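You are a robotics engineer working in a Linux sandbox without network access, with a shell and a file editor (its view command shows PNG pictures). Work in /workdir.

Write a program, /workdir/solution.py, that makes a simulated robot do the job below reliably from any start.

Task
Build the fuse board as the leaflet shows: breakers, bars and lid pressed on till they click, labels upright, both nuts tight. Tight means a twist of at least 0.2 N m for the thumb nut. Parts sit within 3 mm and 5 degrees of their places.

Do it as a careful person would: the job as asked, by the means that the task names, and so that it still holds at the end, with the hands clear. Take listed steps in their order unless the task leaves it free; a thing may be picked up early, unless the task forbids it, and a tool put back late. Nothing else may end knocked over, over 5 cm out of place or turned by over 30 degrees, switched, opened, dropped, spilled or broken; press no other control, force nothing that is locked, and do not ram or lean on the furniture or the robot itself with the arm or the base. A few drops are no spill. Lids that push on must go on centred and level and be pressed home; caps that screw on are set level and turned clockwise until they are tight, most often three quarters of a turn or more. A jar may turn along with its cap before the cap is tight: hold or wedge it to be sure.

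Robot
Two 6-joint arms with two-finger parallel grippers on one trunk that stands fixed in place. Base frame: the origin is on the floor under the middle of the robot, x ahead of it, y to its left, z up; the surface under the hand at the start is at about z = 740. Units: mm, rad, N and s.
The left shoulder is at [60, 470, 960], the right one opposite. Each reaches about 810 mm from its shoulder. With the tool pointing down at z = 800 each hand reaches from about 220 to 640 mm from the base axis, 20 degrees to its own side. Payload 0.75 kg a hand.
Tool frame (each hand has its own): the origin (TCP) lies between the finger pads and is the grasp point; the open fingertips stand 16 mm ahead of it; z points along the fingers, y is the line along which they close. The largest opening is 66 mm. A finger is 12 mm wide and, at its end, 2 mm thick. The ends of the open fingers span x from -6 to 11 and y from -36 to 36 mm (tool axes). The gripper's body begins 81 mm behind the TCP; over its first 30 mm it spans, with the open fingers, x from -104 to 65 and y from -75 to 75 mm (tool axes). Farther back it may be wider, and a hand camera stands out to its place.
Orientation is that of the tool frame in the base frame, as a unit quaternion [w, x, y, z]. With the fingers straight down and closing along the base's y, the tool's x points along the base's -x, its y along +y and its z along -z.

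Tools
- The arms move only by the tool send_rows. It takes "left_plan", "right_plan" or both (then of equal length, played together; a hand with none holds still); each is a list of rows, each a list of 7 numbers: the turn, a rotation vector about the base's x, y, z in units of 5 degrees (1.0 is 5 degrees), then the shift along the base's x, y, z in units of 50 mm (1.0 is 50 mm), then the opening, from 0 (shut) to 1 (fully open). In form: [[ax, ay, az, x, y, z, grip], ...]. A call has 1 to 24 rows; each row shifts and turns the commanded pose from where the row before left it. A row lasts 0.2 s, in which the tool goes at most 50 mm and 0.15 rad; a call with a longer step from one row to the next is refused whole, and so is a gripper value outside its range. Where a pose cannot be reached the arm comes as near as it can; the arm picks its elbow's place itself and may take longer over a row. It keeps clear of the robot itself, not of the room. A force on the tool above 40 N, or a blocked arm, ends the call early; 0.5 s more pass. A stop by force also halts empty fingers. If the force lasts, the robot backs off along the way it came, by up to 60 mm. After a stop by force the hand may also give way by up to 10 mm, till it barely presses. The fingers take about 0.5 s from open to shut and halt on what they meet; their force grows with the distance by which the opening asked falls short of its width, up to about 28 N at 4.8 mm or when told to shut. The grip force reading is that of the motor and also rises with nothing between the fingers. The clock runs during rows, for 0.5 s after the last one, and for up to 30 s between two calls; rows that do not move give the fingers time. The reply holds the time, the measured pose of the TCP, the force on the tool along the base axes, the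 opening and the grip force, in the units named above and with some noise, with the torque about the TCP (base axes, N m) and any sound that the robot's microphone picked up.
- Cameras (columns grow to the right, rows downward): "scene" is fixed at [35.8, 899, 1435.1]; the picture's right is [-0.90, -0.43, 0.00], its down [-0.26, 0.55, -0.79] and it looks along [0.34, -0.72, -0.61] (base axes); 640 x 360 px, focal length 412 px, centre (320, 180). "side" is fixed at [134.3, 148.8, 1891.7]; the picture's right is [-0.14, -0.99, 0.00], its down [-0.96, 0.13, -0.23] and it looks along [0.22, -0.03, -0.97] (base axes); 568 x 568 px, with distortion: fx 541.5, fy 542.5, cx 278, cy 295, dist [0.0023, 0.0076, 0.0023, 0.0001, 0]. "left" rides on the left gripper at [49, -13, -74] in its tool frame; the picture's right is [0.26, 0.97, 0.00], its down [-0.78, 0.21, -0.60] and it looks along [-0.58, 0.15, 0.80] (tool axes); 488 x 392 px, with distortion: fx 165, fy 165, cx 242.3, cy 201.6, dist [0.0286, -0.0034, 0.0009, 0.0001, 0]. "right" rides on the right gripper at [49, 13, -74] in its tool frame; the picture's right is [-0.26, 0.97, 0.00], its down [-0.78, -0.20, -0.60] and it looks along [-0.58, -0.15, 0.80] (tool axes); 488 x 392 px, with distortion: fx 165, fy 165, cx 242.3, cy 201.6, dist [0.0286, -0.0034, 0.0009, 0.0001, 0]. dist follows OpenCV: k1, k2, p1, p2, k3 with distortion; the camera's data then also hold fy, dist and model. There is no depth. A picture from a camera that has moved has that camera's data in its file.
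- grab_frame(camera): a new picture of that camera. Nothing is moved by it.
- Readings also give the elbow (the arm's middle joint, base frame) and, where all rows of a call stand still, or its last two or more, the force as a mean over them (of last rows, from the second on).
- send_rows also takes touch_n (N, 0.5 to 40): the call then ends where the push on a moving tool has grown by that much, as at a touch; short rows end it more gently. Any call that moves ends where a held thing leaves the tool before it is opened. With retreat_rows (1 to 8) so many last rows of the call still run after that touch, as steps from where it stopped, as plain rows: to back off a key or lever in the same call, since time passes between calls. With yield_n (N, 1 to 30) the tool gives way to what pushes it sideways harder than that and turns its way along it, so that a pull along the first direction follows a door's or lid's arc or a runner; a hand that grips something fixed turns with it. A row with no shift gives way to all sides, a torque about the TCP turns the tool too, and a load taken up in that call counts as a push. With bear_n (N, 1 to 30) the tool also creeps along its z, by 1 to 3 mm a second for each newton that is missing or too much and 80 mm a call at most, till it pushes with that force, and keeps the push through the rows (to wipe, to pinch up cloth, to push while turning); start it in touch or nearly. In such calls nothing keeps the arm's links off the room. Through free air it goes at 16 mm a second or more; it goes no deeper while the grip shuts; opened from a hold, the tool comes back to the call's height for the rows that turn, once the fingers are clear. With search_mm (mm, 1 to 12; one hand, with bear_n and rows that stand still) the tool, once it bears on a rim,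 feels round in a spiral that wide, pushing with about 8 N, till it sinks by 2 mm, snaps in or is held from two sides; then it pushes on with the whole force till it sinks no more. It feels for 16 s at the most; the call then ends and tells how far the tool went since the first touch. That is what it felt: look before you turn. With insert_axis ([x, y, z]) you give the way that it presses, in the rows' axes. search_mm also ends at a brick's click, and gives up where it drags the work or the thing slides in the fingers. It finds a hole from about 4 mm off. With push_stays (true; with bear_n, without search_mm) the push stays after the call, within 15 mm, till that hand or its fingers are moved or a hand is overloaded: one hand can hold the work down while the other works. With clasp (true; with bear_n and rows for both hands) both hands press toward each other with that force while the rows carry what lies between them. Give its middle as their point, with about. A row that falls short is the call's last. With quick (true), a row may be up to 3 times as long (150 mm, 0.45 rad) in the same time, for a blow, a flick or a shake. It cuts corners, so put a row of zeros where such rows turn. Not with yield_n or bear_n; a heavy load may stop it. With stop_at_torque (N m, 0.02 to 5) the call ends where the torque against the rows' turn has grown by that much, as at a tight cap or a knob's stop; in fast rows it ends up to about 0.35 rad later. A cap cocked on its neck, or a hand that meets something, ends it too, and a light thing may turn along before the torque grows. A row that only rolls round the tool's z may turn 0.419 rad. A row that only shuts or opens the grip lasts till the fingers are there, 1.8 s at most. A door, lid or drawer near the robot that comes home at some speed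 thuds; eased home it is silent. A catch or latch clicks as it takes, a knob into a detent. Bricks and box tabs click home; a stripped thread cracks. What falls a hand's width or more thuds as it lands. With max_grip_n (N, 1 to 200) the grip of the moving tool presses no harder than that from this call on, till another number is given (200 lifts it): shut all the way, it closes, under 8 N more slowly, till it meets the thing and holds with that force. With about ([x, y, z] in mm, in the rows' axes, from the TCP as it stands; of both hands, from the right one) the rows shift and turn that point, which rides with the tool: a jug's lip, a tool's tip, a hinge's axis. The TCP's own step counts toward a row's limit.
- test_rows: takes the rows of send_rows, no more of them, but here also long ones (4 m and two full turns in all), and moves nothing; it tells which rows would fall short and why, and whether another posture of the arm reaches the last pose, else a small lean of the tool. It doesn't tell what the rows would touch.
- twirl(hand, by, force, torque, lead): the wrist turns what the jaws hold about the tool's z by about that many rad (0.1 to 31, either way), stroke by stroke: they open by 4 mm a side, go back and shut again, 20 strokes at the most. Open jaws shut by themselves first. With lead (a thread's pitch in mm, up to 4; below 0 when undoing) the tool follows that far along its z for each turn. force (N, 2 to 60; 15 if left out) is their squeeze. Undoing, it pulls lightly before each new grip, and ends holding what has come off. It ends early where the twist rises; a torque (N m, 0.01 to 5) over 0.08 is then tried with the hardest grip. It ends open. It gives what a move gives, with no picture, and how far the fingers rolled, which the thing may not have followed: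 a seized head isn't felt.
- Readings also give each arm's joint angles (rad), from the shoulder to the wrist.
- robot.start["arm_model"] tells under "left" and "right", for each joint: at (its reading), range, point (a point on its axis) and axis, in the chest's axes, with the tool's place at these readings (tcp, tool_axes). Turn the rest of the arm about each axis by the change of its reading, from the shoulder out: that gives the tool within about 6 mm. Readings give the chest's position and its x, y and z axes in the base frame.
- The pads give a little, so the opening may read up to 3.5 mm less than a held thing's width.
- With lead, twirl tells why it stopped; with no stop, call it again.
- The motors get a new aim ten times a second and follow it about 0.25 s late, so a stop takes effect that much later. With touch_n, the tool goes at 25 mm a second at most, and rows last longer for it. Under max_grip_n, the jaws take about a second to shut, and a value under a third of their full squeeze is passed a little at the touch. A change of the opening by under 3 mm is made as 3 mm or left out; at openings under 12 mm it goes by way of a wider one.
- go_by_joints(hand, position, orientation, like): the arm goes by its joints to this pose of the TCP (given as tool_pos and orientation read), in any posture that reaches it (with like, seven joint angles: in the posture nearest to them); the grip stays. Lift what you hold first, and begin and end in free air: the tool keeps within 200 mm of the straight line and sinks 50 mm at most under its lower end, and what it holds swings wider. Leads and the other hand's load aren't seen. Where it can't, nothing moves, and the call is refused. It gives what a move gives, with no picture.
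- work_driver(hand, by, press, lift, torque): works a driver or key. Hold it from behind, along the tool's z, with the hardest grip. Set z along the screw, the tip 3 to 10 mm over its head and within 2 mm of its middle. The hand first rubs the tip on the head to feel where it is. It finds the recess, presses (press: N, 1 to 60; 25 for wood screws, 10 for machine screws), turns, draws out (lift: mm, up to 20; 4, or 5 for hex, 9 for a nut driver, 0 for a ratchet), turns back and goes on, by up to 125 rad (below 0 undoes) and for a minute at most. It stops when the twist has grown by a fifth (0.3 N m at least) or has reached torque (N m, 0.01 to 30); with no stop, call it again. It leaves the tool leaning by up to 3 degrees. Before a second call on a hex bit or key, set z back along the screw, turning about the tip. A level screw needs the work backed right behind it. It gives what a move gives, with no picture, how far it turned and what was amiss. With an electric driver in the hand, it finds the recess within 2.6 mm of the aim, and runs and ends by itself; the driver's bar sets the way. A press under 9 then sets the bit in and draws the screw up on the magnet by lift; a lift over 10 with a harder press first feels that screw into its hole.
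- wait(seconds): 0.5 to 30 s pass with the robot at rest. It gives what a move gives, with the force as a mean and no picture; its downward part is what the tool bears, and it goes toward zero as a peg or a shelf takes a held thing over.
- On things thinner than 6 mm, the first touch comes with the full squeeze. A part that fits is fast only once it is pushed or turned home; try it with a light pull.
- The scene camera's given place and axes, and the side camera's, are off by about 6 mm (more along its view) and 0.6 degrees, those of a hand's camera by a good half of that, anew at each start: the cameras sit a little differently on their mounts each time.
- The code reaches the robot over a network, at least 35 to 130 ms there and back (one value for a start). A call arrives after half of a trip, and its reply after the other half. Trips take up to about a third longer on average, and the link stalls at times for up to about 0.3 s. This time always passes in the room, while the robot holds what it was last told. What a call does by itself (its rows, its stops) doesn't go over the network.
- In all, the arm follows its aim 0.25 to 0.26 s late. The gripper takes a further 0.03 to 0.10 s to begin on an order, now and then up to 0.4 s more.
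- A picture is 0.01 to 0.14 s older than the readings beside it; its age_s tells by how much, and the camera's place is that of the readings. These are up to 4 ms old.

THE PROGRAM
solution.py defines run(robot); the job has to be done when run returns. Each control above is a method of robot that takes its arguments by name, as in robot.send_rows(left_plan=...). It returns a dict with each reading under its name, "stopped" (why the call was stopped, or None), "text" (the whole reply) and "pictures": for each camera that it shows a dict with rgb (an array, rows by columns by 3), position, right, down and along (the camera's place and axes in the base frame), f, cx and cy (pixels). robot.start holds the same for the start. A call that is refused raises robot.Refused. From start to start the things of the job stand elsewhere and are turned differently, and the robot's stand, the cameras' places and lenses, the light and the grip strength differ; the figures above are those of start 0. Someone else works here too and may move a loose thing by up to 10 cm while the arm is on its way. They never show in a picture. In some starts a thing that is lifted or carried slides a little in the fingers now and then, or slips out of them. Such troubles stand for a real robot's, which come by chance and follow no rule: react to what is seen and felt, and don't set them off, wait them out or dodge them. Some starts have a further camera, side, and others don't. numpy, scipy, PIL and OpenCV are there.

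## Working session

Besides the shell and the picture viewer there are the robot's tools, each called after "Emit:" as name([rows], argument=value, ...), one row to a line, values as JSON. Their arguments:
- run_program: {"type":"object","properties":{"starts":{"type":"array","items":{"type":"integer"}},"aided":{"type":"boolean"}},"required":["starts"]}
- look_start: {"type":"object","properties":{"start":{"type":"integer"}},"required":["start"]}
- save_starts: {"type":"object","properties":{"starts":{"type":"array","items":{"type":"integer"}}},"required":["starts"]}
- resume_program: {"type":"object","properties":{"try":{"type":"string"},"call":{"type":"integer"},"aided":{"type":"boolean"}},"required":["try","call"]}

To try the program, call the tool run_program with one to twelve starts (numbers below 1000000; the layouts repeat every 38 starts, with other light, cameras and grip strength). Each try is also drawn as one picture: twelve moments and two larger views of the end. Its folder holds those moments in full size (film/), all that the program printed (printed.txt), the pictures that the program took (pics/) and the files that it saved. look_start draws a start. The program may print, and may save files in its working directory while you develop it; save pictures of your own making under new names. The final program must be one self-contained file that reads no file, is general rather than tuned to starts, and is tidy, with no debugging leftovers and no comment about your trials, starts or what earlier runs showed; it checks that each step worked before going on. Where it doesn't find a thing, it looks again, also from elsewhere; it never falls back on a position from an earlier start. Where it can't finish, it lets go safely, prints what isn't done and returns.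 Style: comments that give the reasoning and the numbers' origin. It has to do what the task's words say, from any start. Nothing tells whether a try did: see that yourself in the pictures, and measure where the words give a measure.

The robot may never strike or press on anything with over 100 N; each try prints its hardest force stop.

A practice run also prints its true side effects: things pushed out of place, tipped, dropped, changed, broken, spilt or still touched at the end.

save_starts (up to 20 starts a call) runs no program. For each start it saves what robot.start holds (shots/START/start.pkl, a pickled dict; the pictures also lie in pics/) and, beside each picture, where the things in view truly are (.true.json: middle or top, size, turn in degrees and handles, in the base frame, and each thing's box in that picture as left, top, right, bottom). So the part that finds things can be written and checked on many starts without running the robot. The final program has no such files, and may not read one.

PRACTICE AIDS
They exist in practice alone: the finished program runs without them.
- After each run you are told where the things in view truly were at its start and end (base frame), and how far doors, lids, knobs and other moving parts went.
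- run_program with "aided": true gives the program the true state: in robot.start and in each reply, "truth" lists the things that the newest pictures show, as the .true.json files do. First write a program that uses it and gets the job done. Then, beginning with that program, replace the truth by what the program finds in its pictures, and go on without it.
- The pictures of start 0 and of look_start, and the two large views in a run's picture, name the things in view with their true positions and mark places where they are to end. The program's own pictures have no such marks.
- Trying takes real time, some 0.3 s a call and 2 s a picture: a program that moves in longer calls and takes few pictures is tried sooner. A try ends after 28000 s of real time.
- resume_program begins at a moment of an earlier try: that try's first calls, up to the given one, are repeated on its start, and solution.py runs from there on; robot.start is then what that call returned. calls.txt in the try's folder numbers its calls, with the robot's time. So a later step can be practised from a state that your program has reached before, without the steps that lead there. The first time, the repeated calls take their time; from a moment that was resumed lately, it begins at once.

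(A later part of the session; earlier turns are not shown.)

Emit:
run_program(starts=[224,225,226,227,228,229,230,231])

```text
start 224: the program ran to its end; ended at 1660 s after 1012 calls; force stops 4, the hardest at 40 N; side effects: none; picture: runs/022_start224/film.png
truly, at the start (base frame, mm): cable grommet middle [360.0, 263.0, 759.0], turned -68.0 degrees; cable grommet middle [301.0, 213.0, 759.0], turned -19.0 degrees; cable grommet middle [292.0, 107.0, 758.0], turned 6.0 degrees; spacer sleeve middle [363.0, -86.0, 768.0], turned -64.0 degrees; spacer sleeve middle [304.0, 2.0, 768.0], turned 29.0 degrees; front cover middle [530.0, 415.0, 773.0], turned -90.0 degrees; neutral bar middle [378.0, 197.0, 755.0], turned 68.0 degrees; earth bar middle [328.0, -218.0, 755.0], turned 7.0 degrees; main switch middle [579.0, -321.0, 763.0], turned -90.0 degrees; trip switch middle [468.0, -115.0, 786.0], turned -90.0 degrees; orange breaker middle [578.0, -165.0, 786.0], turned -90.0 degrees; blue breaker middle [468.0, -265.0, 786.0], turned -90.0 degrees; blue breaker middle [578.0, -105.0, 786.0], turned -90.0 degrees; green breaker middle [468.0, -220.0, 786.0], turned -90.0 degrees; green breaker middle [468.0, -175.0, 786.0], turned -90.0 degrees; blanking module middle [322.0, -276.0, 757.0], turned 125.0 degrees
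truly, at the end (base frame, mm): cable grommet middle [441.0, 171.0, 764.0], turned -89.0 degrees; cable grommet middle [442.0, 100.0, 764.0], turned 90.0 degrees; spacer sleeve middle [528.0, -21.0, 788.0], turned 64.0 degrees; spacer sleeve middle [527.0, 223.0, 788.0], turned 42.0 degrees; front cover middle [526.0, 102.0, 801.0], turned 90.0 degrees; neutral bar middle [591.0, 149.0, 769.0], turned 90.0 degrees; earth bar middle [591.0, 53.0, 769.0], turned 90.0 degrees; main switch middle [527.0, 172.0, 790.0], turned -90.0 degrees; trip switch middle [527.0, 137.0, 791.0], turned -90.0 degrees; orange breaker middle [527.0, 110.0, 790.0], turned -90.0 degrees; blue breaker middle [527.0, 93.0, 791.0], turned -90.0 degrees; blue breaker middle [527.0, 75.0, 791.0], turned -90.0 degrees; green breaker middle [527.0, 58.0, 791.0], turned -90.0 degrees; green breaker middle [527.0, 40.0, 790.0], turned -90.0 degrees; blanking module middle [527.0, 21.0, 786.0], turned -90.0 degrees; comb busbar middle [485.0, 101.0, 790.0], turned -90.0 degrees
The grommet is seen in its seat.
The grommet is seen in its seat.
grommet: the grommet does not go into its seat
The grommet is seen in its seat.
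The neutral has clicked in.
The earth has clicked in.
The main has clicked in.
The trip has clicked in.
The orange has clicked in.
The blue has clicked in.
The blue has clicked in.
The green has clicked in.
The green has clicked in.
rail: the left arm fell short: stopped in row 4 (left hand): the force on the tool passed its limit at 40 N (the readings are from after the stop); the commanded pose is now the measured one
blank: the fingers missed their hold
The blank has clicked in.
The comb has clicked in.
The sleeve is seen in its seat.
The sleeve is seen in its seat.
The cover is seen in its seat.
The nut is down after 6.3 turns, twisted by 0.34 N m.
The nut is down after 6.3 turns, twisted by 0.38 N m.
The lid has clicked in.
The fuse board is built.

start 225: the program ran to its end; ended at 1296 s after 713 calls; force stops 1, the hardest at 40 N; side effects: none; picture: runs/022_start225/film.png
truly, at the start (base frame, mm): cable grommet middle [343.0, 39.0, 759.0], turned 56.0 degrees; cable grommet middle [280.0, 228.0, 746.0], turned -52.0 degrees; cable grommet middle [285.0, 155.0, 751.0], turned 101.0 degrees; spacer sleeve middle [421.0, -329.0, 748.0], turned -6.0 degrees; spacer sleeve middle [418.0, -61.0, 768.0], turned -79.0 degrees; front cover middle [530.0, 415.0, 773.0], turned -90.0 degrees; neutral bar middle [365.0, -53.0, 755.0], turned -77.0 degrees; earth bar middle [386.0, -165.0, 755.0], turned 3.0 degrees; main switch middle [583.0, -228.0, 766.0], turned 86.0 degrees; trip switch middle [468.0, -115.0, 786.0], turned -90.0 degrees; orange breaker middle [578.0, -165.0, 786.0], turned -90.0 degrees; blue breaker middle [468.0, -265.0, 786.0], turned -90.0 degrees; blue breaker middle [578.0, -105.0, 786.0], turned -90.0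 degrees; green breaker middle [468.0, -220.0, 786.0], turned -90.0 degrees; green breaker middle [468.0, -175.0, 786.0], turned -90.0 degrees; blanking module middle [299.0, -280.0, 757.0], turned 177.0 degrees
truly, at the end (base frame, mm): cable grommet middle [445.0, 170.0, 764.0], turned -90.0 degrees; cable grommet middle [445.0, 30.0, 764.0], turned -90.0 degrees; cable grommet middle [445.0, 100.0, 764.0], turned -90.0 degrees; spacer sleeve middle [531.0, -22.0, 788.0], turned 145.0 degrees; spacer sleeve middle [531.0, 222.0, 788.0], turned -96.0 degrees; front cover middle [531.0, 100.0, 801.0], turned 90.0 degrees; neutral bar middle [595.0, 148.0, 769.0], turned -90.0 degrees; earth bar middle [595.0, 52.0, 769.0], turned 90.0 degrees; main switch middle [531.0, 172.0, 791.0], turned -90.0 degrees; trip switch middle [531.0, 135.0, 791.0], turned -90.0 degrees; orange breaker middle [531.0, 108.0, 790.0], turned -90.0 degrees; blue breaker middle [531.0, 90.0, 790.0], turned -90.0 degrees; blue breaker middle [531.0, 73.0, 791.0], turned -90.0 degrees; green breaker middle [531.0, 55.0, 791.0], turned -90.0 degrees; green breaker middle [531.0, 36.0, 791.0], turned -90.0 degrees; blanking module middle [531.0, 19.0, 786.0], turned -91.0 degrees
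The grommet is seen in its seat.
grommet: the grommet is not where it was
The grommet is seen in its seat.
The grommet is seen in its seat.
The neutral has clicked in.
The earth has clicked in.
main: the main is not where it was
main: the main is not where it was
The main has clicked in.
The trip has clicked in.
The orange has clicked in.
The blue has clicked in.
The blue has clicked in.
The green has clicked in.
The green has clicked in.
The blank has clicked in.
The comb has clicked in.
The sleeve is seen in its seat.
The sleeve is seen in its seat.
The cover is seen in its seat.
The nut is down after 6.3 turns, twisted by 0.36 N m.
The nut is down after 6.3 turns, twisted by 0.29 N m.
The lid has clicked in.
The fuse board is built.

start 226: the program ran to its end; ended at 1534 s after 867 calls; force stops 3, the hardest at 40 N; side effects: none; picture: runs/022_start226/film.png
truly, at the start (base frame, mm): cable grommet middle [291.0, 421.0, 757.0], turned -177.0 degrees; cable grommet middle [288.0, 217.0, 756.0], turned 180.0 degrees; cable grommet middle [347.0, 227.0, 759.0], turned 59.0 degrees; spacer sleeve middle [473.0, -123.0, 768.0], turned -128.0 degrees; spacer sleeve middle [379.0, -105.0, 768.0], turned -176.0 degrees; front cover middle [527.0, 399.0, 773.0], turned -97.0 degrees; neutral bar middle [389.0, -172.0, 755.0], turned 102.0 degrees; earth bar middle [284.0, -134.0, 752.0], turned 133.0 degrees; main switch middle [605.0, -278.0, 766.0], turned 9.0 degrees; trip switch middle [550.0, -373.0, 763.0], turned -90.0 degrees; orange breaker middle [578.0, -215.0, 786.0], turned -90.0 degrees; blue breaker middle [468.0, -315.0, 786.0], turned -90.0 degrees; blue breaker middle [578.0, -155.0, 786.0], turned -90.0 degrees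; green breaker middle [468.0, -270.0, 786.0], turned -90.0 degrees; green breaker middle [468.0, -225.0, 786.0], turned -90.0 degrees; blanking module middle [312.0, -333.0, 757.0], turned 170.0 degrees
truly, at the end (base frame, mm): cable grommet middle [448.0, -12.0, 764.0], turned 90.0 degrees; cable grommet middle [447.0, 128.0, 764.0], turned -90.0 degrees; cable grommet middle [448.0, 58.0, 764.0], turned -90.0 degrees; spacer sleeve middle [533.0, -64.0, 788.0], turned -152.0 degrees; spacer sleeve middle [533.0, 180.0, 788.0], turned 125.0 degrees; front cover middle [533.0, 58.0, 801.0], turned 90.0 degrees; neutral bar middle [597.0, 106.0, 769.0], turned 91.0 degrees; earth bar middle [598.0, 10.0, 769.0], turned 90.0 degrees; main switch middle [533.0, 131.0, 790.0], turned -90.0 degrees; trip switch middle [533.0, 93.0, 791.0], turned -90.0 degrees; orange breaker middle [533.0, 67.0, 790.0], turned -90.0 degrees; blue breaker middle [533.0, 49.0, 791.0], turned -90.0 degrees; blue breaker middle [533.0, 31.0, 791.0], turned -90.0 degrees; green breaker middle [534.0, 13.0, 791.0], turned -90.0 degrees; green breaker middle [534.0, -5.0, 791.0], turned -90.0 degrees; blanking module middle [534.0, -23.0, 786.0], turned -90.0 degrees
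The grommet is seen in its seat.
The grommet is seen in its seat.
The grommet is seen in its seat.
neutral: the neutral has turned in the fingers
The neutral has clicked in.
The earth has clicked in.
The main has clicked in.
The trip has clicked in.
The orange has clicked in.
The blue has clicked in.
The blue has clicked in.
green: the right arm fell short: stopped in row 4 (right hand): the held thing left the tool; the commanded pose is now the measured one
The green has clicked in.
The green has clicked in.
The blank has clicked in.
The comb has clicked in.
The sleeve is seen in its seat.
The sleeve is seen in its seat.
The cover is seen in its seat.
The nut is down after 6.3 turns, twisted by 0.30 N m.
The nut is down after 6.8 turns, twisted by 0.25 N m.
The lid has clicked in.
mat: the left arm fell short: stopped in row 4 (left hand): the force on the tool passed its limit at 40 N (the readings are from after the stop); the commanded pose is now the measured one
mat: the left arm fell short: stopped in row 6 (left hand): the force on the tool passed its limit at 40 N (the readings are from after the stop); the commanded pose is now the measured one
The fuse board is built.

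start 227: the program ran to its end; ended at 1222 s after 678 calls; force stops 0; side effects: none; picture: runs/022_start227/film.png
truly, at the start (base frame, mm): cable grommet middle [274.0, 53.0, 746.0], turned 109.0 degrees; cable grommet middle [338.0, 424.0, 759.0], turned -19.0 degrees; cable grommet middle [303.0, 500.0, 759.0], turned -175.0 degrees; spacer sleeve middle [529.0, -117.0, 768.0], turned -180.0 degrees; spacer sleeve middle [325.0, 7.0, 768.0], turned 62.0 degrees; front cover middle [611.0, 571.0, 773.0], turned -167.0 degrees; neutral bar middle [362.0, 337.0, 755.0], turned 89.0 degrees; earth bar middle [286.0, 122.0, 750.0], turned -90.0 degrees; main switch middle [606.0, -132.0, 766.0], turned -159.0 degrees; trip switch middle [468.0, -15.0, 786.0], turned -90.0 degrees; orange breaker middle [578.0, -65.0, 786.0], turned -90.0 degrees; blue breaker middle [468.0, -165.0, 786.0], turned -90.0 degrees; blue breaker middle [578.0, -5.0, 786.0], turned -90.0 degrees; green breaker middle [468.0, -120.0, 786.0], turned -90.0 degrees; green breaker middle [468.0, -75.0, 786.0], turned -90.0 degrees; blanking module middle [330.0, -136.0, 757.0], turned 79.0 degrees
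truly, at the end (base frame, mm): cable grommet middle [443.0, 132.0, 764.0], turned 90.0 degrees; cable grommet middle [444.0, 272.0, 764.0], turned -89.0 degrees; cable grommet middle [444.0, 202.0, 764.0], turned 90.0 degrees; spacer sleeve middle [529.0, 80.0, 788.0], turned -115.0 degrees; spacer sleeve middle [530.0, 323.0, 788.0], turned -68.0 degrees; front cover middle [529.0, 202.0, 801.0], turned -90.0 degrees; neutral bar middle [594.0, 249.0, 769.0], turned 90.0 degrees; earth bar middle [594.0, 153.0, 769.0], turned 90.0 degrees; main switch middle [530.0, 273.0, 790.0], turned -90.0 degrees; trip switch middle [530.0, 237.0, 790.0], turned -90.0 degrees; orange breaker middle [530.0, 210.0, 791.0], turned -90.0 degrees; blue breaker middle [530.0, 193.0, 791.0], turned -90.0 degrees; blue breaker middle [530.0, 174.0, 790.0], turned -91.0 degrees; green breaker middle [530.0, 138.0, 790.0], turned -90.0 degrees; green breaker middle [530.0, 156.0, 791.0], turned -90.0 degrees; blanking module middle [529.0, 121.0, 786.0], turned 90.0 degrees
The grommet is seen in its seat.
The grommet is seen in its seat.
The grommet is seen in its seat.
The neutral has clicked in.
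The earth has clicked in.
The main has clicked in.
The trip has clicked in.
The orange has clicked in.
The blue has clicked in.
The blue has clicked in.
The green has clicked in.
The green has clicked in.
The blank has clicked in.
The comb has clicked in.
The sleeve is seen in its seat.
The sleeve is seen in its seat.
The cover is seen in its seat.
The nut is down after 6.3 turns, twisted by 0.34 N m.
The nut is down after 6.2 turns, twisted by 0.27 N m.
lid: the lid is not where it was
The lid has clicked in.
The fuse board is built.

start 228: the program ran to its end; ended at 1504 s after 818 calls; force stops 0; side effects: none; picture: runs/022_start228/film.png
truly, at the start (base frame, mm): cable grommet middle [286.0, 189.0, 756.0], turned 162.0 degrees; cable grommet middle [276.0, 282.0, 746.0], turned 77.0 degrees; cable grommet middle [392.0, -84.0, 759.0], turned -167.0 degrees; spacer sleeve middle [301.0, -84.0, 768.0], turned 64.0 degrees; spacer sleeve middle [285.0, -4.0, 760.0], turned 105.0 degrees; front cover middle [607.0, 478.0, 773.0], turned -8.0 degrees; neutral bar middle [333.0, 30.0, 765.0], turned -90.0 degrees; earth bar middle [367.0, -247.0, 755.0], turned 18.0 degrees; main switch middle [611.0, -299.0, 766.0], turned -118.0 degrees; trip switch middle [281.0, 76.0, 763.0], turned 180.0 degrees; orange breaker middle [578.0, -165.0, 786.0], turned -90.0 degrees; blue breaker middle [468.0, -265.0, 786.0], turned -90.0 degrees; blue breaker middle [578.0, -105.0, 786.0], turned -90.0 degrees; green breaker middle [468.0, -220.0, 786.0], turned -90.0 degrees; green breaker middle [468.0, -175.0, 786.0], turned -90.0 degrees; blanking module middle [460.0, -88.0, 757.0], turned 96.0 degrees
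truly, at the end (base frame, mm): cable grommet middle [446.0, 171.0, 764.0], turned -89.0 degrees; cable grommet middle [447.0, 31.0, 764.0], turned -90.0 degrees; cable grommet middle [447.0, 101.0, 764.0], turned 90.0 degrees; spacer sleeve middle [532.0, -21.0, 788.0], turned -64.0 degrees; spacer sleeve middle [531.0, 224.0, 788.0], turned -34.0 degrees; front cover middle [532.0, 101.0, 801.0], turned -90.0 degrees; neutral bar middle [596.0, 150.0, 769.0], turned 90.0 degrees; earth bar middle [596.0, 54.0, 769.0], turned 91.0 degrees; main switch middle [532.0, 174.0, 790.0], turned -90.0 degrees; trip switch middle [532.0, 139.0, 790.0], turned -90.0 degrees; orange breaker middle [532.0, 111.0, 790.0], turned -90.0 degrees; blue breaker middle [532.0, 93.0, 790.0], turned -89.0 degrees; blue breaker middle [532.0, 75.0, 791.0], turned -90.0 degrees; green breaker middle [532.0, 56.0, 791.0], turned -89.0 degrees; green breaker middle [532.0, 38.0, 791.0], turned -90.0 degrees; blanking module middle [532.0, 20.0, 786.0], turned -91.0 degrees
The grommet is seen in its seat.
The grommet is seen in its seat.
grommet: the grommet is upside down
The grommet is seen in its seat.
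The neutral has clicked in.
The earth has clicked in.
The main has clicked in.
The trip has clicked in.
The orange has clicked in.
blue: the right arm fell short: stopped in row 5 (right hand): the held thing left the tool; the commanded pose is now the measured one
blue: the fingers missed their hold
blue: the fingers missed their hold
The blue has clicked in.
blue: the right arm fell short: stopped in row 5 (right hand): the held thing left the tool; the commanded pose is now the measured one
The blue has clicked in.
The green has clicked in.
The green has clicked in.
The blank has clicked in.
The comb has clicked in.
The sleeve is seen in its seat.
The sleeve is seen in its seat.
The cover is seen in its seat.
The nut is down after 6.3 turns, twisted by 0.28 N m.
nut: the nut is not where it was
nut: the nut is not where it was
The nut is down after 6.5 turns, twisted by 0.28 N m.
The lid has clicked in.
The fuse board is built.

start 229: the program ran to its end; ended at 1722 s after 1070 calls; force stops 2, the hardest at 40 N; side effects: none; picture: runs/022_start229/film.png
truly, at the start (base frame, mm): cable grommet middle [304.0, 300.0, 759.0], turned 26.0 degrees; cable grommet middle [421.0, -84.0, 759.0], turned -93.0 degrees; cable grommet middle [368.0, 38.0, 759.0], turned 36.0 degrees; spacer sleeve middle [650.0, -200.0, 760.0], turned -110.0 degrees; spacer sleeve middle [317.0, -126.0, 768.0], turned 155.0 degrees; front cover middle [530.0, 415.0, 773.0], turned -90.0 degrees; neutral bar middle [379.0, 117.0, 755.0], turned 13.0 degrees; earth bar middle [305.0, -6.0, 755.0], turned -4.0 degrees; main switch middle [643.0, -313.0, 764.0], turned -85.0 degrees; trip switch middle [307.0, -217.0, 766.0], turned -106.0 degrees; orange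 breaker middle [578.0, -165.0, 786.0], turned -90.0 degrees; blue breaker middle [468.0, -265.0, 786.0], turned -90.0 degrees; blue breaker middle [578.0, -105.0, 786.0], turned -90.0 degrees; green breaker middle [468.0, -220.0, 786.0], turned -90.0 degrees; green breaker middle [468.0, -175.0, 786.0], turned -90.0 degrees; blanking module middle [344.0, -298.0, 757.0], turned -93.0 degrees
truly, at the end (base frame, mm): cable grommet middle [443.0, 99.0, 764.0], turned -90.0 degrees; cable grommet middle [443.0, 28.0, 764.0], turned 90.0 degrees; cable grommet middle [443.0, 169.0, 764.0], turned -90.0 degrees; spacer sleeve middle [650.0, -200.0, 760.0], turned -110.0 degrees; spacer sleeve middle [317.0, -127.0, 768.0], turned 155.0 degrees; front cover middle [529.0, 414.0, 773.0], turned -90.0 degrees; neutral bar middle [593.0, 146.0, 769.0], turned -90.0 degrees; earth bar middle [593.0, 50.0, 769.0], turned 90.0 degrees; main switch middle [529.0, 171.0, 790.0], turned -89.0 degrees; trip switch middle [529.0, 135.0, 790.0], turned -90.0 degrees; orange breaker middle [528.0, 109.0, 791.0], turned -90.0 degrees; blue breaker middle [529.0, 88.0, 790.0], turned -90.0 degrees; blue breaker middle [544.0, 10.0, 779.0], turned -105.0 degrees; green breaker middle [468.0, -221.0, 786.0], turned -90.0 degrees; green breaker middle [529.0, 59.0, 790.0], turned -90.0 degrees; blanking module middle [344.0, -299.0, 757.0], turned -91.0 degrees
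The grommet is seen in its seat.
The grommet is seen in its seat.
The grommet is seen in its seat.
The neutral has clicked in.
The earth has clicked in.
The main has clicked in.
The trip has clicked in.
The orange has clicked in.
The blue has clicked in.
The blue has clicked in.
rail: the fingers missed their hold
rail: the fingers missed their hold
green: the green does not go into its seat
green: the green has turned in the fingers
green: the green has turned in the fingers
green: the green has turned in the fingers
green: the green does not go into its seat
green: the green has turned in the fingers
green: the green has turned in the fingers
green: the green has turned in the fingers
green: the green has turned in the fingers
green: the green has turned in the fingers
green: the green has turned in the fingers
green: the green has turned in the fingers
green: the green has turned in the fingers
green: the green does not go into its seat
Not done: green, green, blank, comb, sleeve, sleeve, cover, nut, nut, lid, a part has popped out of its catch

start 230: the program ran to its end; ended at 1533 s after 834 calls; force stops 0; side effects: none; picture: runs/022_start230/film.png
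truly, at the start (base frame, mm): cable grommet middle [445.0, 219.0, 759.0], turned -117.0 degrees; cable grommet middle [383.0, 178.0, 755.0], turned 5.0 degrees; cable grommet middle [391.0, 58.0, 758.0], turned 16.0 degrees; spacer sleeve middle [494.0, -278.0, 768.0], turned 14.0 degrees; spacer sleeve middle [746.0, -366.0, 760.0], turned 59.0 degrees; front cover middle [699.0, 426.0, 773.0], turned -7.0 degrees; neutral bar middle [497.0, 214.0, 755.0], turned 59.0 degrees; earth bar middle [388.0, -166.0, 753.0], turned 128.0 degrees; main switch middle [390.0, -248.0, 764.0], turned 180.0 degrees; trip switch middle [462.0, -137.0, 766.0], turned 5.0 degrees; orange breaker middle [678.0, -215.0, 786.0], turned -90.0 degrees; blue breaker middle [568.0, -315.0, 786.0], turned -90.0 degrees; blue breaker middle [678.0, -155.0, 786.0], turned -90.0 degrees; green breaker middle [568.0, -270.0, 786.0], turned -90.0 degrees; green breaker middle [568.0, -225.0, 786.0], turned -90.0 degrees; blanking module middle [637.0, -373.0, 753.0], turned -95.0 degrees
truly, at the end (base frame, mm): cable grommet middle [534.0, -17.0, 764.0], turned -87.0 degrees; cable grommet middle [531.0, 53.0, 764.0], turned 93.0 degrees; cable grommet middle [526.0, 123.0, 764.0], turned -87.0 degrees; spacer sleeve middle [609.0, 180.0, 788.0], turned -11.0 degrees; spacer sleeve middle [623.0, -64.0, 788.0], turned 142.0 degrees; front cover middle [616.0, 57.0, 801.0], turned -87.0 degrees; neutral bar middle [677.0, 110.0, 769.0], turned 92.0 degrees; earth bar middle [682.0, 14.0, 769.0], turned 93.0 degrees; main switch middle [612.0, 130.0, 790.0], turned -87.0 degrees; trip switch middle [614.0, 94.0, 791.0], turned -87.0 degrees; orange breaker middle [615.0, 67.0, 791.0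], turned -87.0 degrees; blue breaker middle [616.0, 50.0, 791.0], turned -87.0 degrees; blue breaker middle [617.0, 32.0, 791.0], turned -87.0 degrees; green breaker middle [619.0, -4.0, 791.0], turned -87.0 degrees; green breaker middle [618.0, 14.0, 791.0], turned -87.0 degrees; blanking module middle [620.0, -23.0, 786.0], turned -88.0 degrees
The grommet is seen in its seat.
The grommet is seen in its seat.
The grommet is seen in its seat.
The neutral has clicked in.
The earth has clicked in.
The main has clicked in.
The trip has clicked in.
The orange has clicked in.
The blue has clicked in.
The blue has clicked in.
The green has clicked in.
The green has clicked in.
The blank has clicked in.
The comb has clicked in.
The sleeve is seen in its seat.
The sleeve is seen in its seat.
The cover is seen in its seat.
The nut is down after 6.3 turns, twisted by 0.33 N m.
nut: the nut is not where it was
The nut is down after 6.3 turns, twisted by 0.32 N m.
The lid has clicked in.
mat: the left arm can not reach there
The fuse board is built.

start 231: the program ran to its end; ended at 1424 s after 794 calls; force stops 1, the hardest at 40 N; side effects: none; picture: runs/022_start231/film.png
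truly, at the start (base frame, mm): cable grommet middle [379.0, -4.0, 759.0], turned -125.0 degrees; cable grommet middle [367.0, 223.0, 759.0], turned 108.0 degrees; cable grommet middle [316.0, -45.0, 759.0], turned 3.0 degrees; spacer sleeve middle [380.0, -204.0, 768.0], turned 125.0 degrees; spacer sleeve middle [394.0, -330.0, 748.0], turned 179.0 degrees; front cover middle [530.0, 415.0, 773.0], turned -90.0 degrees; neutral bar middle [283.0, 126.0, 750.0], turned -94.0 degrees; earth bar middle [558.0, -214.0, 755.0], turned 92.0 degrees; main switch middle [611.0, -249.0, 766.0], turned -126.0 degrees; trip switch middle [468.0, -115.0, 786.0], turned -90.0 degrees; orange breaker middle [578.0, -165.0, 786.0], turned -90.0 degrees; blue breaker middle [468.0, -265.0, 786.0], turned -90.0 degrees; blue breaker middle [578.0, -105.0, 786.0], turned -90.0 degrees; green breaker middle [468.0, -220.0, 786.0], turned -90.0 degrees; green breaker middle [468.0, -175.0, 786.0], turned -90.0 degrees; blanking module middle [342.0, -294.0, 757.0], turned -131.0 degrees
truly, at the end (base frame, mm): cable grommet middle [445.0, 100.0, 764.0], turned -90.0 degrees; cable grommet middle [445.0, 170.0, 764.0], turned 91.0 degrees; cable grommet middle [445.0, 31.0, 764.0], turned -90.0 degrees; spacer sleeve middle [530.0, 223.0, 788.0], turned -72.0 degrees; spacer sleeve middle [532.0, -21.0, 788.0], turned -3.0 degrees; front cover middle [530.0, 101.0, 801.0], turned 91.0 degrees; neutral bar middle [594.0, 150.0, 769.0], turned 90.0 degrees; earth bar middle [595.0, 54.0, 769.0], turned 90.0 degrees; main switch middle [530.0, 173.0, 790.0], turned -89.0 degrees; trip switch middle [530.0, 138.0, 791.0], turned -89.0 degrees; orange breaker middle [530.0, 110.0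, 791.0], turned -90.0 degrees; blue breaker middle [531.0, 93.0, 791.0], turned -90.0 degrees; blue breaker middle [531.0, 73.0, 791.0], turned -89.0 degrees; green breaker middle [531.0, 56.0, 791.0], turned -90.0 degrees; green breaker middle [531.0, 38.0, 791.0], turned -90.0 degrees; blanking module middle [531.0, 20.0, 786.0], turned -90.0 degrees
The grommet is seen in its seat.
The grommet is seen in its seat.
The grommet is seen in its seat.
The neutral has clicked in.
The earth has clicked in.
The main has clicked in.
The trip has clicked in.
The orange has clicked in.
The blue has clicked in.
The blue has clicked in.
The green has clicked in.
The green has clicked in.
blank: the blank has turned in the fingers
The blank has clicked in.
The comb has clicked in.
The sleeve is seen in its seat.
The sleeve is seen in its seat.
The cover is seen in its seat.
nut: the fingers have lost the nut
The nut is down after 6.3 turns, twisted by 0.30 N m.
nut: the nut is not where it was
The nut is down after 6.2 turns, twisted by 0.28 N m.
The lid has clicked in.
The fuse board is built.
```

```bash
cd /workdir; ls runs/022_start229 | head; ls runs/022_start229/pics | wc -l; for s in 224 225 226 227 228 229 230 231; do echo $s snaps $(grep -c "snap" runs/022_start$s/calls.txt) pops $(grep -c "pop" runs/022_start$s/calls.txt); done; head -5 runs/022_start229/calls.txt | cut -c1-300; grep -n "snap\|pop\|thud\|stopped" runs/022_start229/calls.txt | cut -c1-260
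```

```text
calls.txt
film
film.png
pics
printed.txt
solution.py
438
224 snaps 0 pops 0
225 snaps 0 pops 0
226 snaps 0 pops 0
227 snaps 0 pops 0
228 snaps 0 pops 0
229 snaps 0 pops 0
230 snaps 0 pops 0
231 snaps 0 pops 0
1 1.3 s go_by_joints
2 2.6 s go_by_joints
3 5.3 s send_rows
4 7.7 s send_rows
5 7.8 s grab_frame
```

View /workdir/runs/022_start229/film.png

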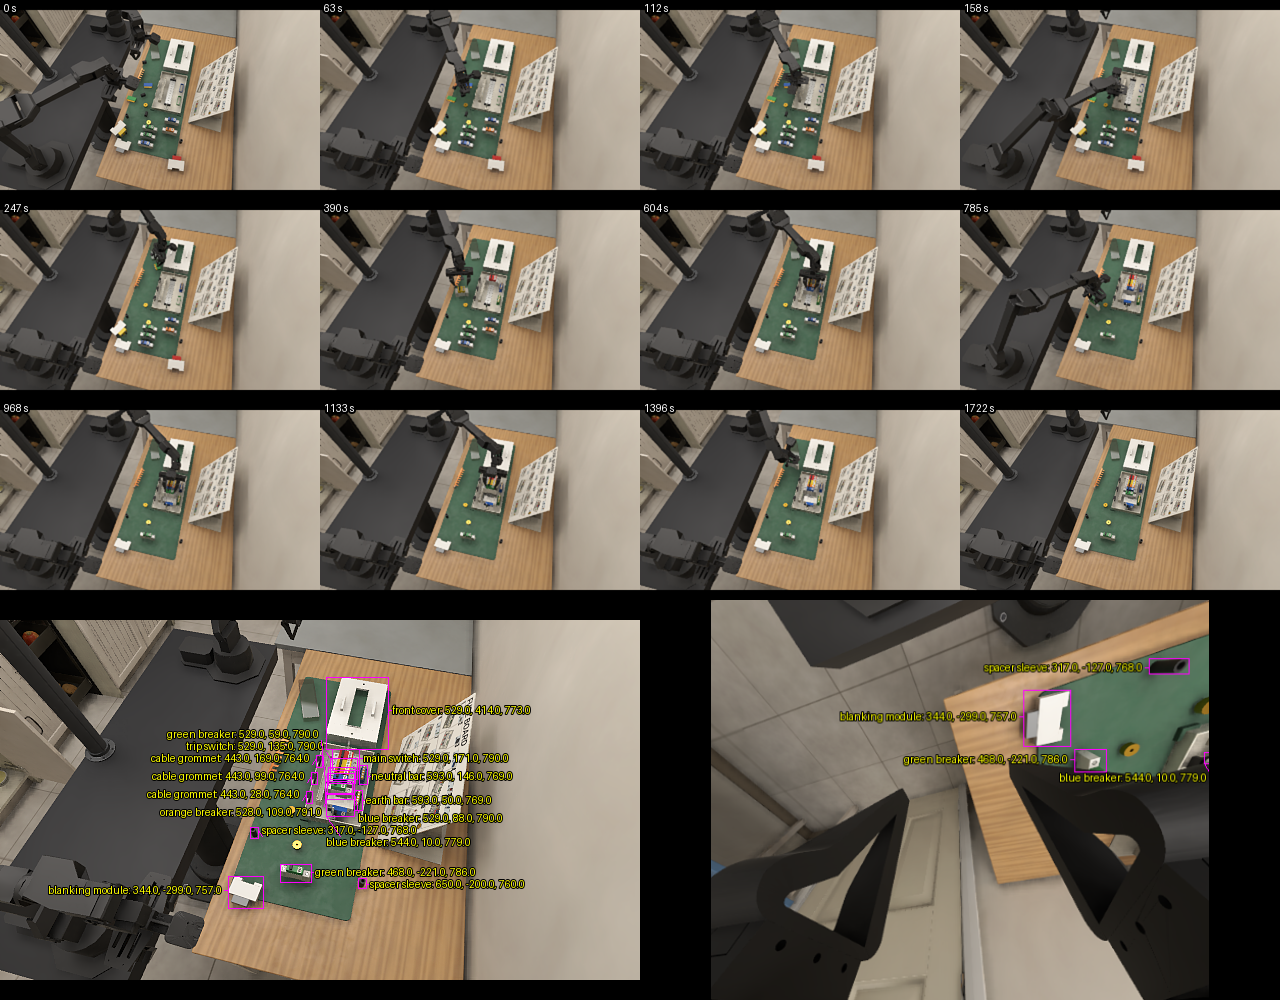

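```bash
cd /workdir/runs/022_start229; ls pics | head -8; cat printed.txt | head -20; awk '$2>640 && $2<1010' calls.txt | awk '{printf "%s:%s:%s ", $1,$2,substr($4,1,4)}' | fold -w 200; ls pics | grep png | tr '\n' ' ' | fold -w 200; cat pics/$(ls pics | grep json | sed -n 100p)
```

```text
000_left.json
000_left.png
000_right.json
000_right.png
000_scene.json
000_scene.png
000_side.json
000_side.png
The grommet is seen in its seat.
The grommet is seen in its seat.
The grommet is seen in its seat.
The neutral has clicked in.
The earth has clicked in.
The main has clicked in.
The trip has clicked in.
The orange has clicked in.
The blue has clicked in.
The blue has clicked in.
rail: the fingers missed their hold
rail: the fingers missed their hold
green: the green does not go into its seat
green: the green has turned in the fingers
green: the green has turned in the fingers
green: the green has turned in the fingers
green: the green does not go into its seat
green: the green has turned in the fingers
green: the green has turned in the fingers
green: the green has turned in the fingers
382:641.1:send 383:641.2:grab 384:642.9:send 385:644.6:send 386:645.9:send 387:651.5:send 388:653.3:send 389:653.4:grab 390:655.2:send 391:656.2:send 392:657.9:send 393:659.5:send 394:663.4:send 395:6
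67.0:send 396:667.1:grab 397:669.0:send 398:670.8:send 399:672.0:send 400:673.2:send 401:678.6:send 402:680.2:send 403:680.3:grab 404:682.3:send 405:682.4:grab 406:684.1:send 407:685.3:send 408:687.1:
send 409:688.3:send 410:688.4:grab 411:690.3:send 412:692.0:send 413:693.0:send 414:694.2:send 415:695.8:send 416:698.3:send 417:698.4:grab 418:701.0:send 419:701.1:grab 420:702.6:send 421:704.0:send 
422:705.2:send 423:706.5:send 424:707.6:send 425:709.3:send 426:711.7:send 427:711.8:grab 428:716.9:send 429:717.0:grab 430:718.5:send 431:719.9:send 432:721.1:send 433:722.7:send 434:723.9:send 435:7
25.3:send 436:726.7:send 437:728.1:send 438:729.1:send 439:730.3:send 440:731.9:send 441:734.5:send 442:734.6:grab 443:737.5:send 444:737.6:grab 445:739.1:send 446:740.5:send 447:741.7:send 448:742.9:
send 449:744.3:send 450:745.8:send 451:747.1:send 452:748.2:send 453:749.4:send 454:751.0:send 455:755.7:send 456:755.8:grab 457:758.5:send 458:759.3:go_b 459:759.5:grab 460:761.1:send 461:763.1:send 
462:764.3:send 463:765.5:send 464:766.7:send 465:768.3:send 466:774.0:send 467:776.9:send 468:777.0:grab 469:778.6:send 470:780.5:send 471:782.3:send 472:785.3:send 473:785.4:grab 474:787.3:send 475:7
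88.3:send 476:790.4:send 477:792.0:send 478:795.2:send 479:799.1:send 480:799.2:grab 481:800.9:send 482:802.5:send 483:803.7:send 484:806.8:send 485:806.9:grab 486:808.9:send 487:809.0:grab 488:810.6:
send 489:811.8:send 490:813.6:send 491:815.0:send 492:815.1:grab 493:816.8:send 494:818.2:send 495:820.0:send 496:821.4:send 497:821.5:grab 498:823.0:send 499:824.4:send 500:826.4:send 501:827.9:send 
502:828.0:grab 503:829.5:send 504:831.3:send 505:832.7:send 506:832.8:grab 507:835.1:send 508:837.1:send 509:839.5:send 510:840.9:send 511:841.0:grab 512:843.5:send 513:845.5:send 514:847.9:send 515:8
49.3:send 516:849.4:grab 517:851.8:send 518:853.8:send 519:856.2:send 520:857.2:send 521:861.6:send 522:861.7:grab 523:863.9:send 524:864.9:send 525:866.1:send 526:867.7:send 527:869.0:send 528:869.1:
grab 529:870.9:send 530:872.7:send 531:874.5:send 532:878.5:send 533:879.3:go_b 534:879.4:grab 535:881.5:send 536:881.5:grab 537:883.2:send 538:884.4:send 539:886.4:send 540:887.8:send 541:887.9:grab 
542:889.3:send 543:891.1:send 544:892.6:send 545:892.6:grab 546:895.0:send 547:897.0:send 548:899.4:send 549:900.8:send 550:900.9:grab 551:903.2:send 552:905.1:send 553:907.5:send 554:908.9:send 555:9
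09.0:grab 556:914.0:send 557:915.8:send 558:918.0:send 559:919.2:send 560:919.3:grab 561:920.6:send 562:926.2:send 563:927.0:send 564:927.1:grab 565:929.1:send 566:930.1:send 567:931.3:send 568:932.9:
send 569:936.6:send 570:936.7:grab 571:938.6:send 572:940.2:send 573:941.4:send 574:942.6:send 575:947.5:send 576:947.6:grab 577:949.6:send 578:949.7:grab 579:951.5:send 580:953.3:send 581:954.7:send 
582:954.8:grab 583:956.9:send 584:958.9:send 585:961.3:send 586:962.7:send 587:962.8:grab 588:965.5:send 589:967.6:send 590:970.0:send 591:971.4:send 592:971.5:grab 593:973.6:send 594:975.6:send 595:9
78.0:send 596:979.5:send 597:979.6:grab 598:980.9:send 599:986.0:send 600:986.1:grab 601:987.9:send 602:988.9:send 603:990.1:send 604:991.8:send 605:994.5:send 606:994.6:grab 607:996.6:send 608:998.2:
send 609:999.9:send 610:1004.3:send 611:1005.1:go_b 612:1005.2:grab 613:1007.3:send 614:1007.4:grab 615:1008.9:send 000_left.png 000_right.png 000_scene.png 000_side.png 006_right.png 009_right.png 011_right.png 013_right.png 017_left.png 020_left.png 022_left.png 025_left.png 029_right.png 033_left.png 040_left.pn
g 042_left.png 051_left.png 053_left.png 056_left.png 063_left.png 066_left.png 070_left.png 075_left.png 081_left.png 087_left.png 092_left.png 1003_left.png 100_left.png 1012_left.png 1015_left.png 
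1022_left.png 1027_left.png 1029_left.png 1034_left.png 1039_left.png 103_left.png 1044_left.png 1049_left.png 1060_left.png 1062_left.png 1067_left.png 106_right.png 1074_left.png 1080_left.png 1087_
left.png 1089_left.png 1094_left.png 1106_left.png 1108_left.png 1113_left.png 1118_left.png 1123_left.png 1128_left.png 1132_left.png 1134_left.png 113_right.png 115_right.png 124_right.png 126_right
.png 132_right.png 141_left.png 148_left.png 150_left.png 161_left.png 167_left.png 174_left.png 181_left.png 183_left.png 196_right.png 202_right.png 209_left.png 215_left.png 222_left.png 227_left.p
ng 229_left.png 234_left.png 245_right.png 252_right.png 260_left.png 266_left.png 268_left.png 273_left.png 284_right.png 291_right.png 298_left.png 305_left.png 307_left.png 311_left.png 323_right.p
ng 329_right.png 336_left.png 343_left.png 345_left.png 349_left.png 357_left.png 362_left.png 369_left.png 371_left.png 384_left.png 386_left.png 398_left.png 400_left.png 413_left.png 415_left.png 4
30_right.png 436_right.png 443_left.png 451_left.png 453_left.png 458_left.png 465_left.png 467_left.png 476_left.png 478_left.png 491_left.png 493_left.png 506_left.png 509_left.png 518_right.png 524
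_right.png 531_left.png 536_left.png 538_left.png 543_left.png 548_left.png 554_left.png 558_left.png 563_left.png 568_left.png 574_left.png 580_left.png 587_left.png 589_left.png 594_left.png 598_lef
t.png 603_left.png 608_left.png 614_left.png 618_left.png 624_left.png 630_left.png 632_left.png 636_left.png 641_left.png 647_left.png 652_left.png 655_left.png 661_left.png 667_left.png 669_left.png
 674_left.png 680_left.png 685_left.png 690_left.png 693_left.png 699_left.png 706_left.png 708_left.png 713_left.png 718_left.png 723_left.png 728_left.png 734_left.png 740_left.png 747_left.png 749_
left.png 754_left.png 759_left.png 764_left.png 769_left.png 772_left.png 778_left.png 785_left.png 787_left.png 791_left.png 796_left.png 801_left.png 804_left.png 810_left.png 817_left.png 819_left.
png 824_left.png 830_left.png 835_left.png 840_left.png 843_left.png 849_left.png 855_left.png 857_left.png 861_left.png 866_left.png 871_left.png 875_left.png 881_left.png 888_left.png 890_left.png 8
95_left.png 900_left.png 905_left.png 910_left.png 913_left.png 920_left.png 927_left.png 929_left.png 934_left.png 939_left.png 942_left.png 948_left.png 954_left.png 956_left.png 961_left.png 966_le
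ft.png 972_left.png 975_left.png 981_left.png 987_left.png 989_left.png 993_left.png 998_left.png {"position": [530.6, 96.6, 928.3], "right": [-0.9885, -0.1472, -0.0356], "down": [-0.1451, 0.8534, 0.5007], "along": [-0.0433, 0.5, -0.8649], "f": 165.0, "cx": 242.3, "cy": 201.6, "fy": 165.0, "dist": [0.0286, -0.0034, 0.0009, 0.0001, 0], "model": "radial", "age_s": 0.052}
```

```bash
cd /workdir; cat > dev/sheet.py <<'E'
import sys,glob,cv2,numpy as np
run=sys.argv[1]; ns=sys.argv[2].split(','); cols=int(sys.argv[3]) if len(sys.argv)>3 else 4
ims=[]
for n in ns:
    f=glob.glob(f'/workdir/runs/{run}/pics/{int(n):03d}_*.png')[0]
    im=cv2.imread(f)[60:340,90:400]; im=cv2.resize(im,None,fx=1.5,fy=1.5,interpolation=cv2.INTER_CUBIC)
    cv2.putText(im,f.split('/')[-1],(5,20),0,0.6,(0,255,255),2); ims.append(im)
while len(ims)%cols: ims.append(0*ims[0])
cv2.imwrite('/workdir/v/a.png',np.vstack([np.hstack(ims[i:i+cols]) for i in range(0,len(ims),cols)]))
E
./py dev/sheet.py 022_start229 384,386,398,400,413,415,430,436,443,451,453,458,465,467,476,478,491,493,506,509 4
```

```text
(no output)
```

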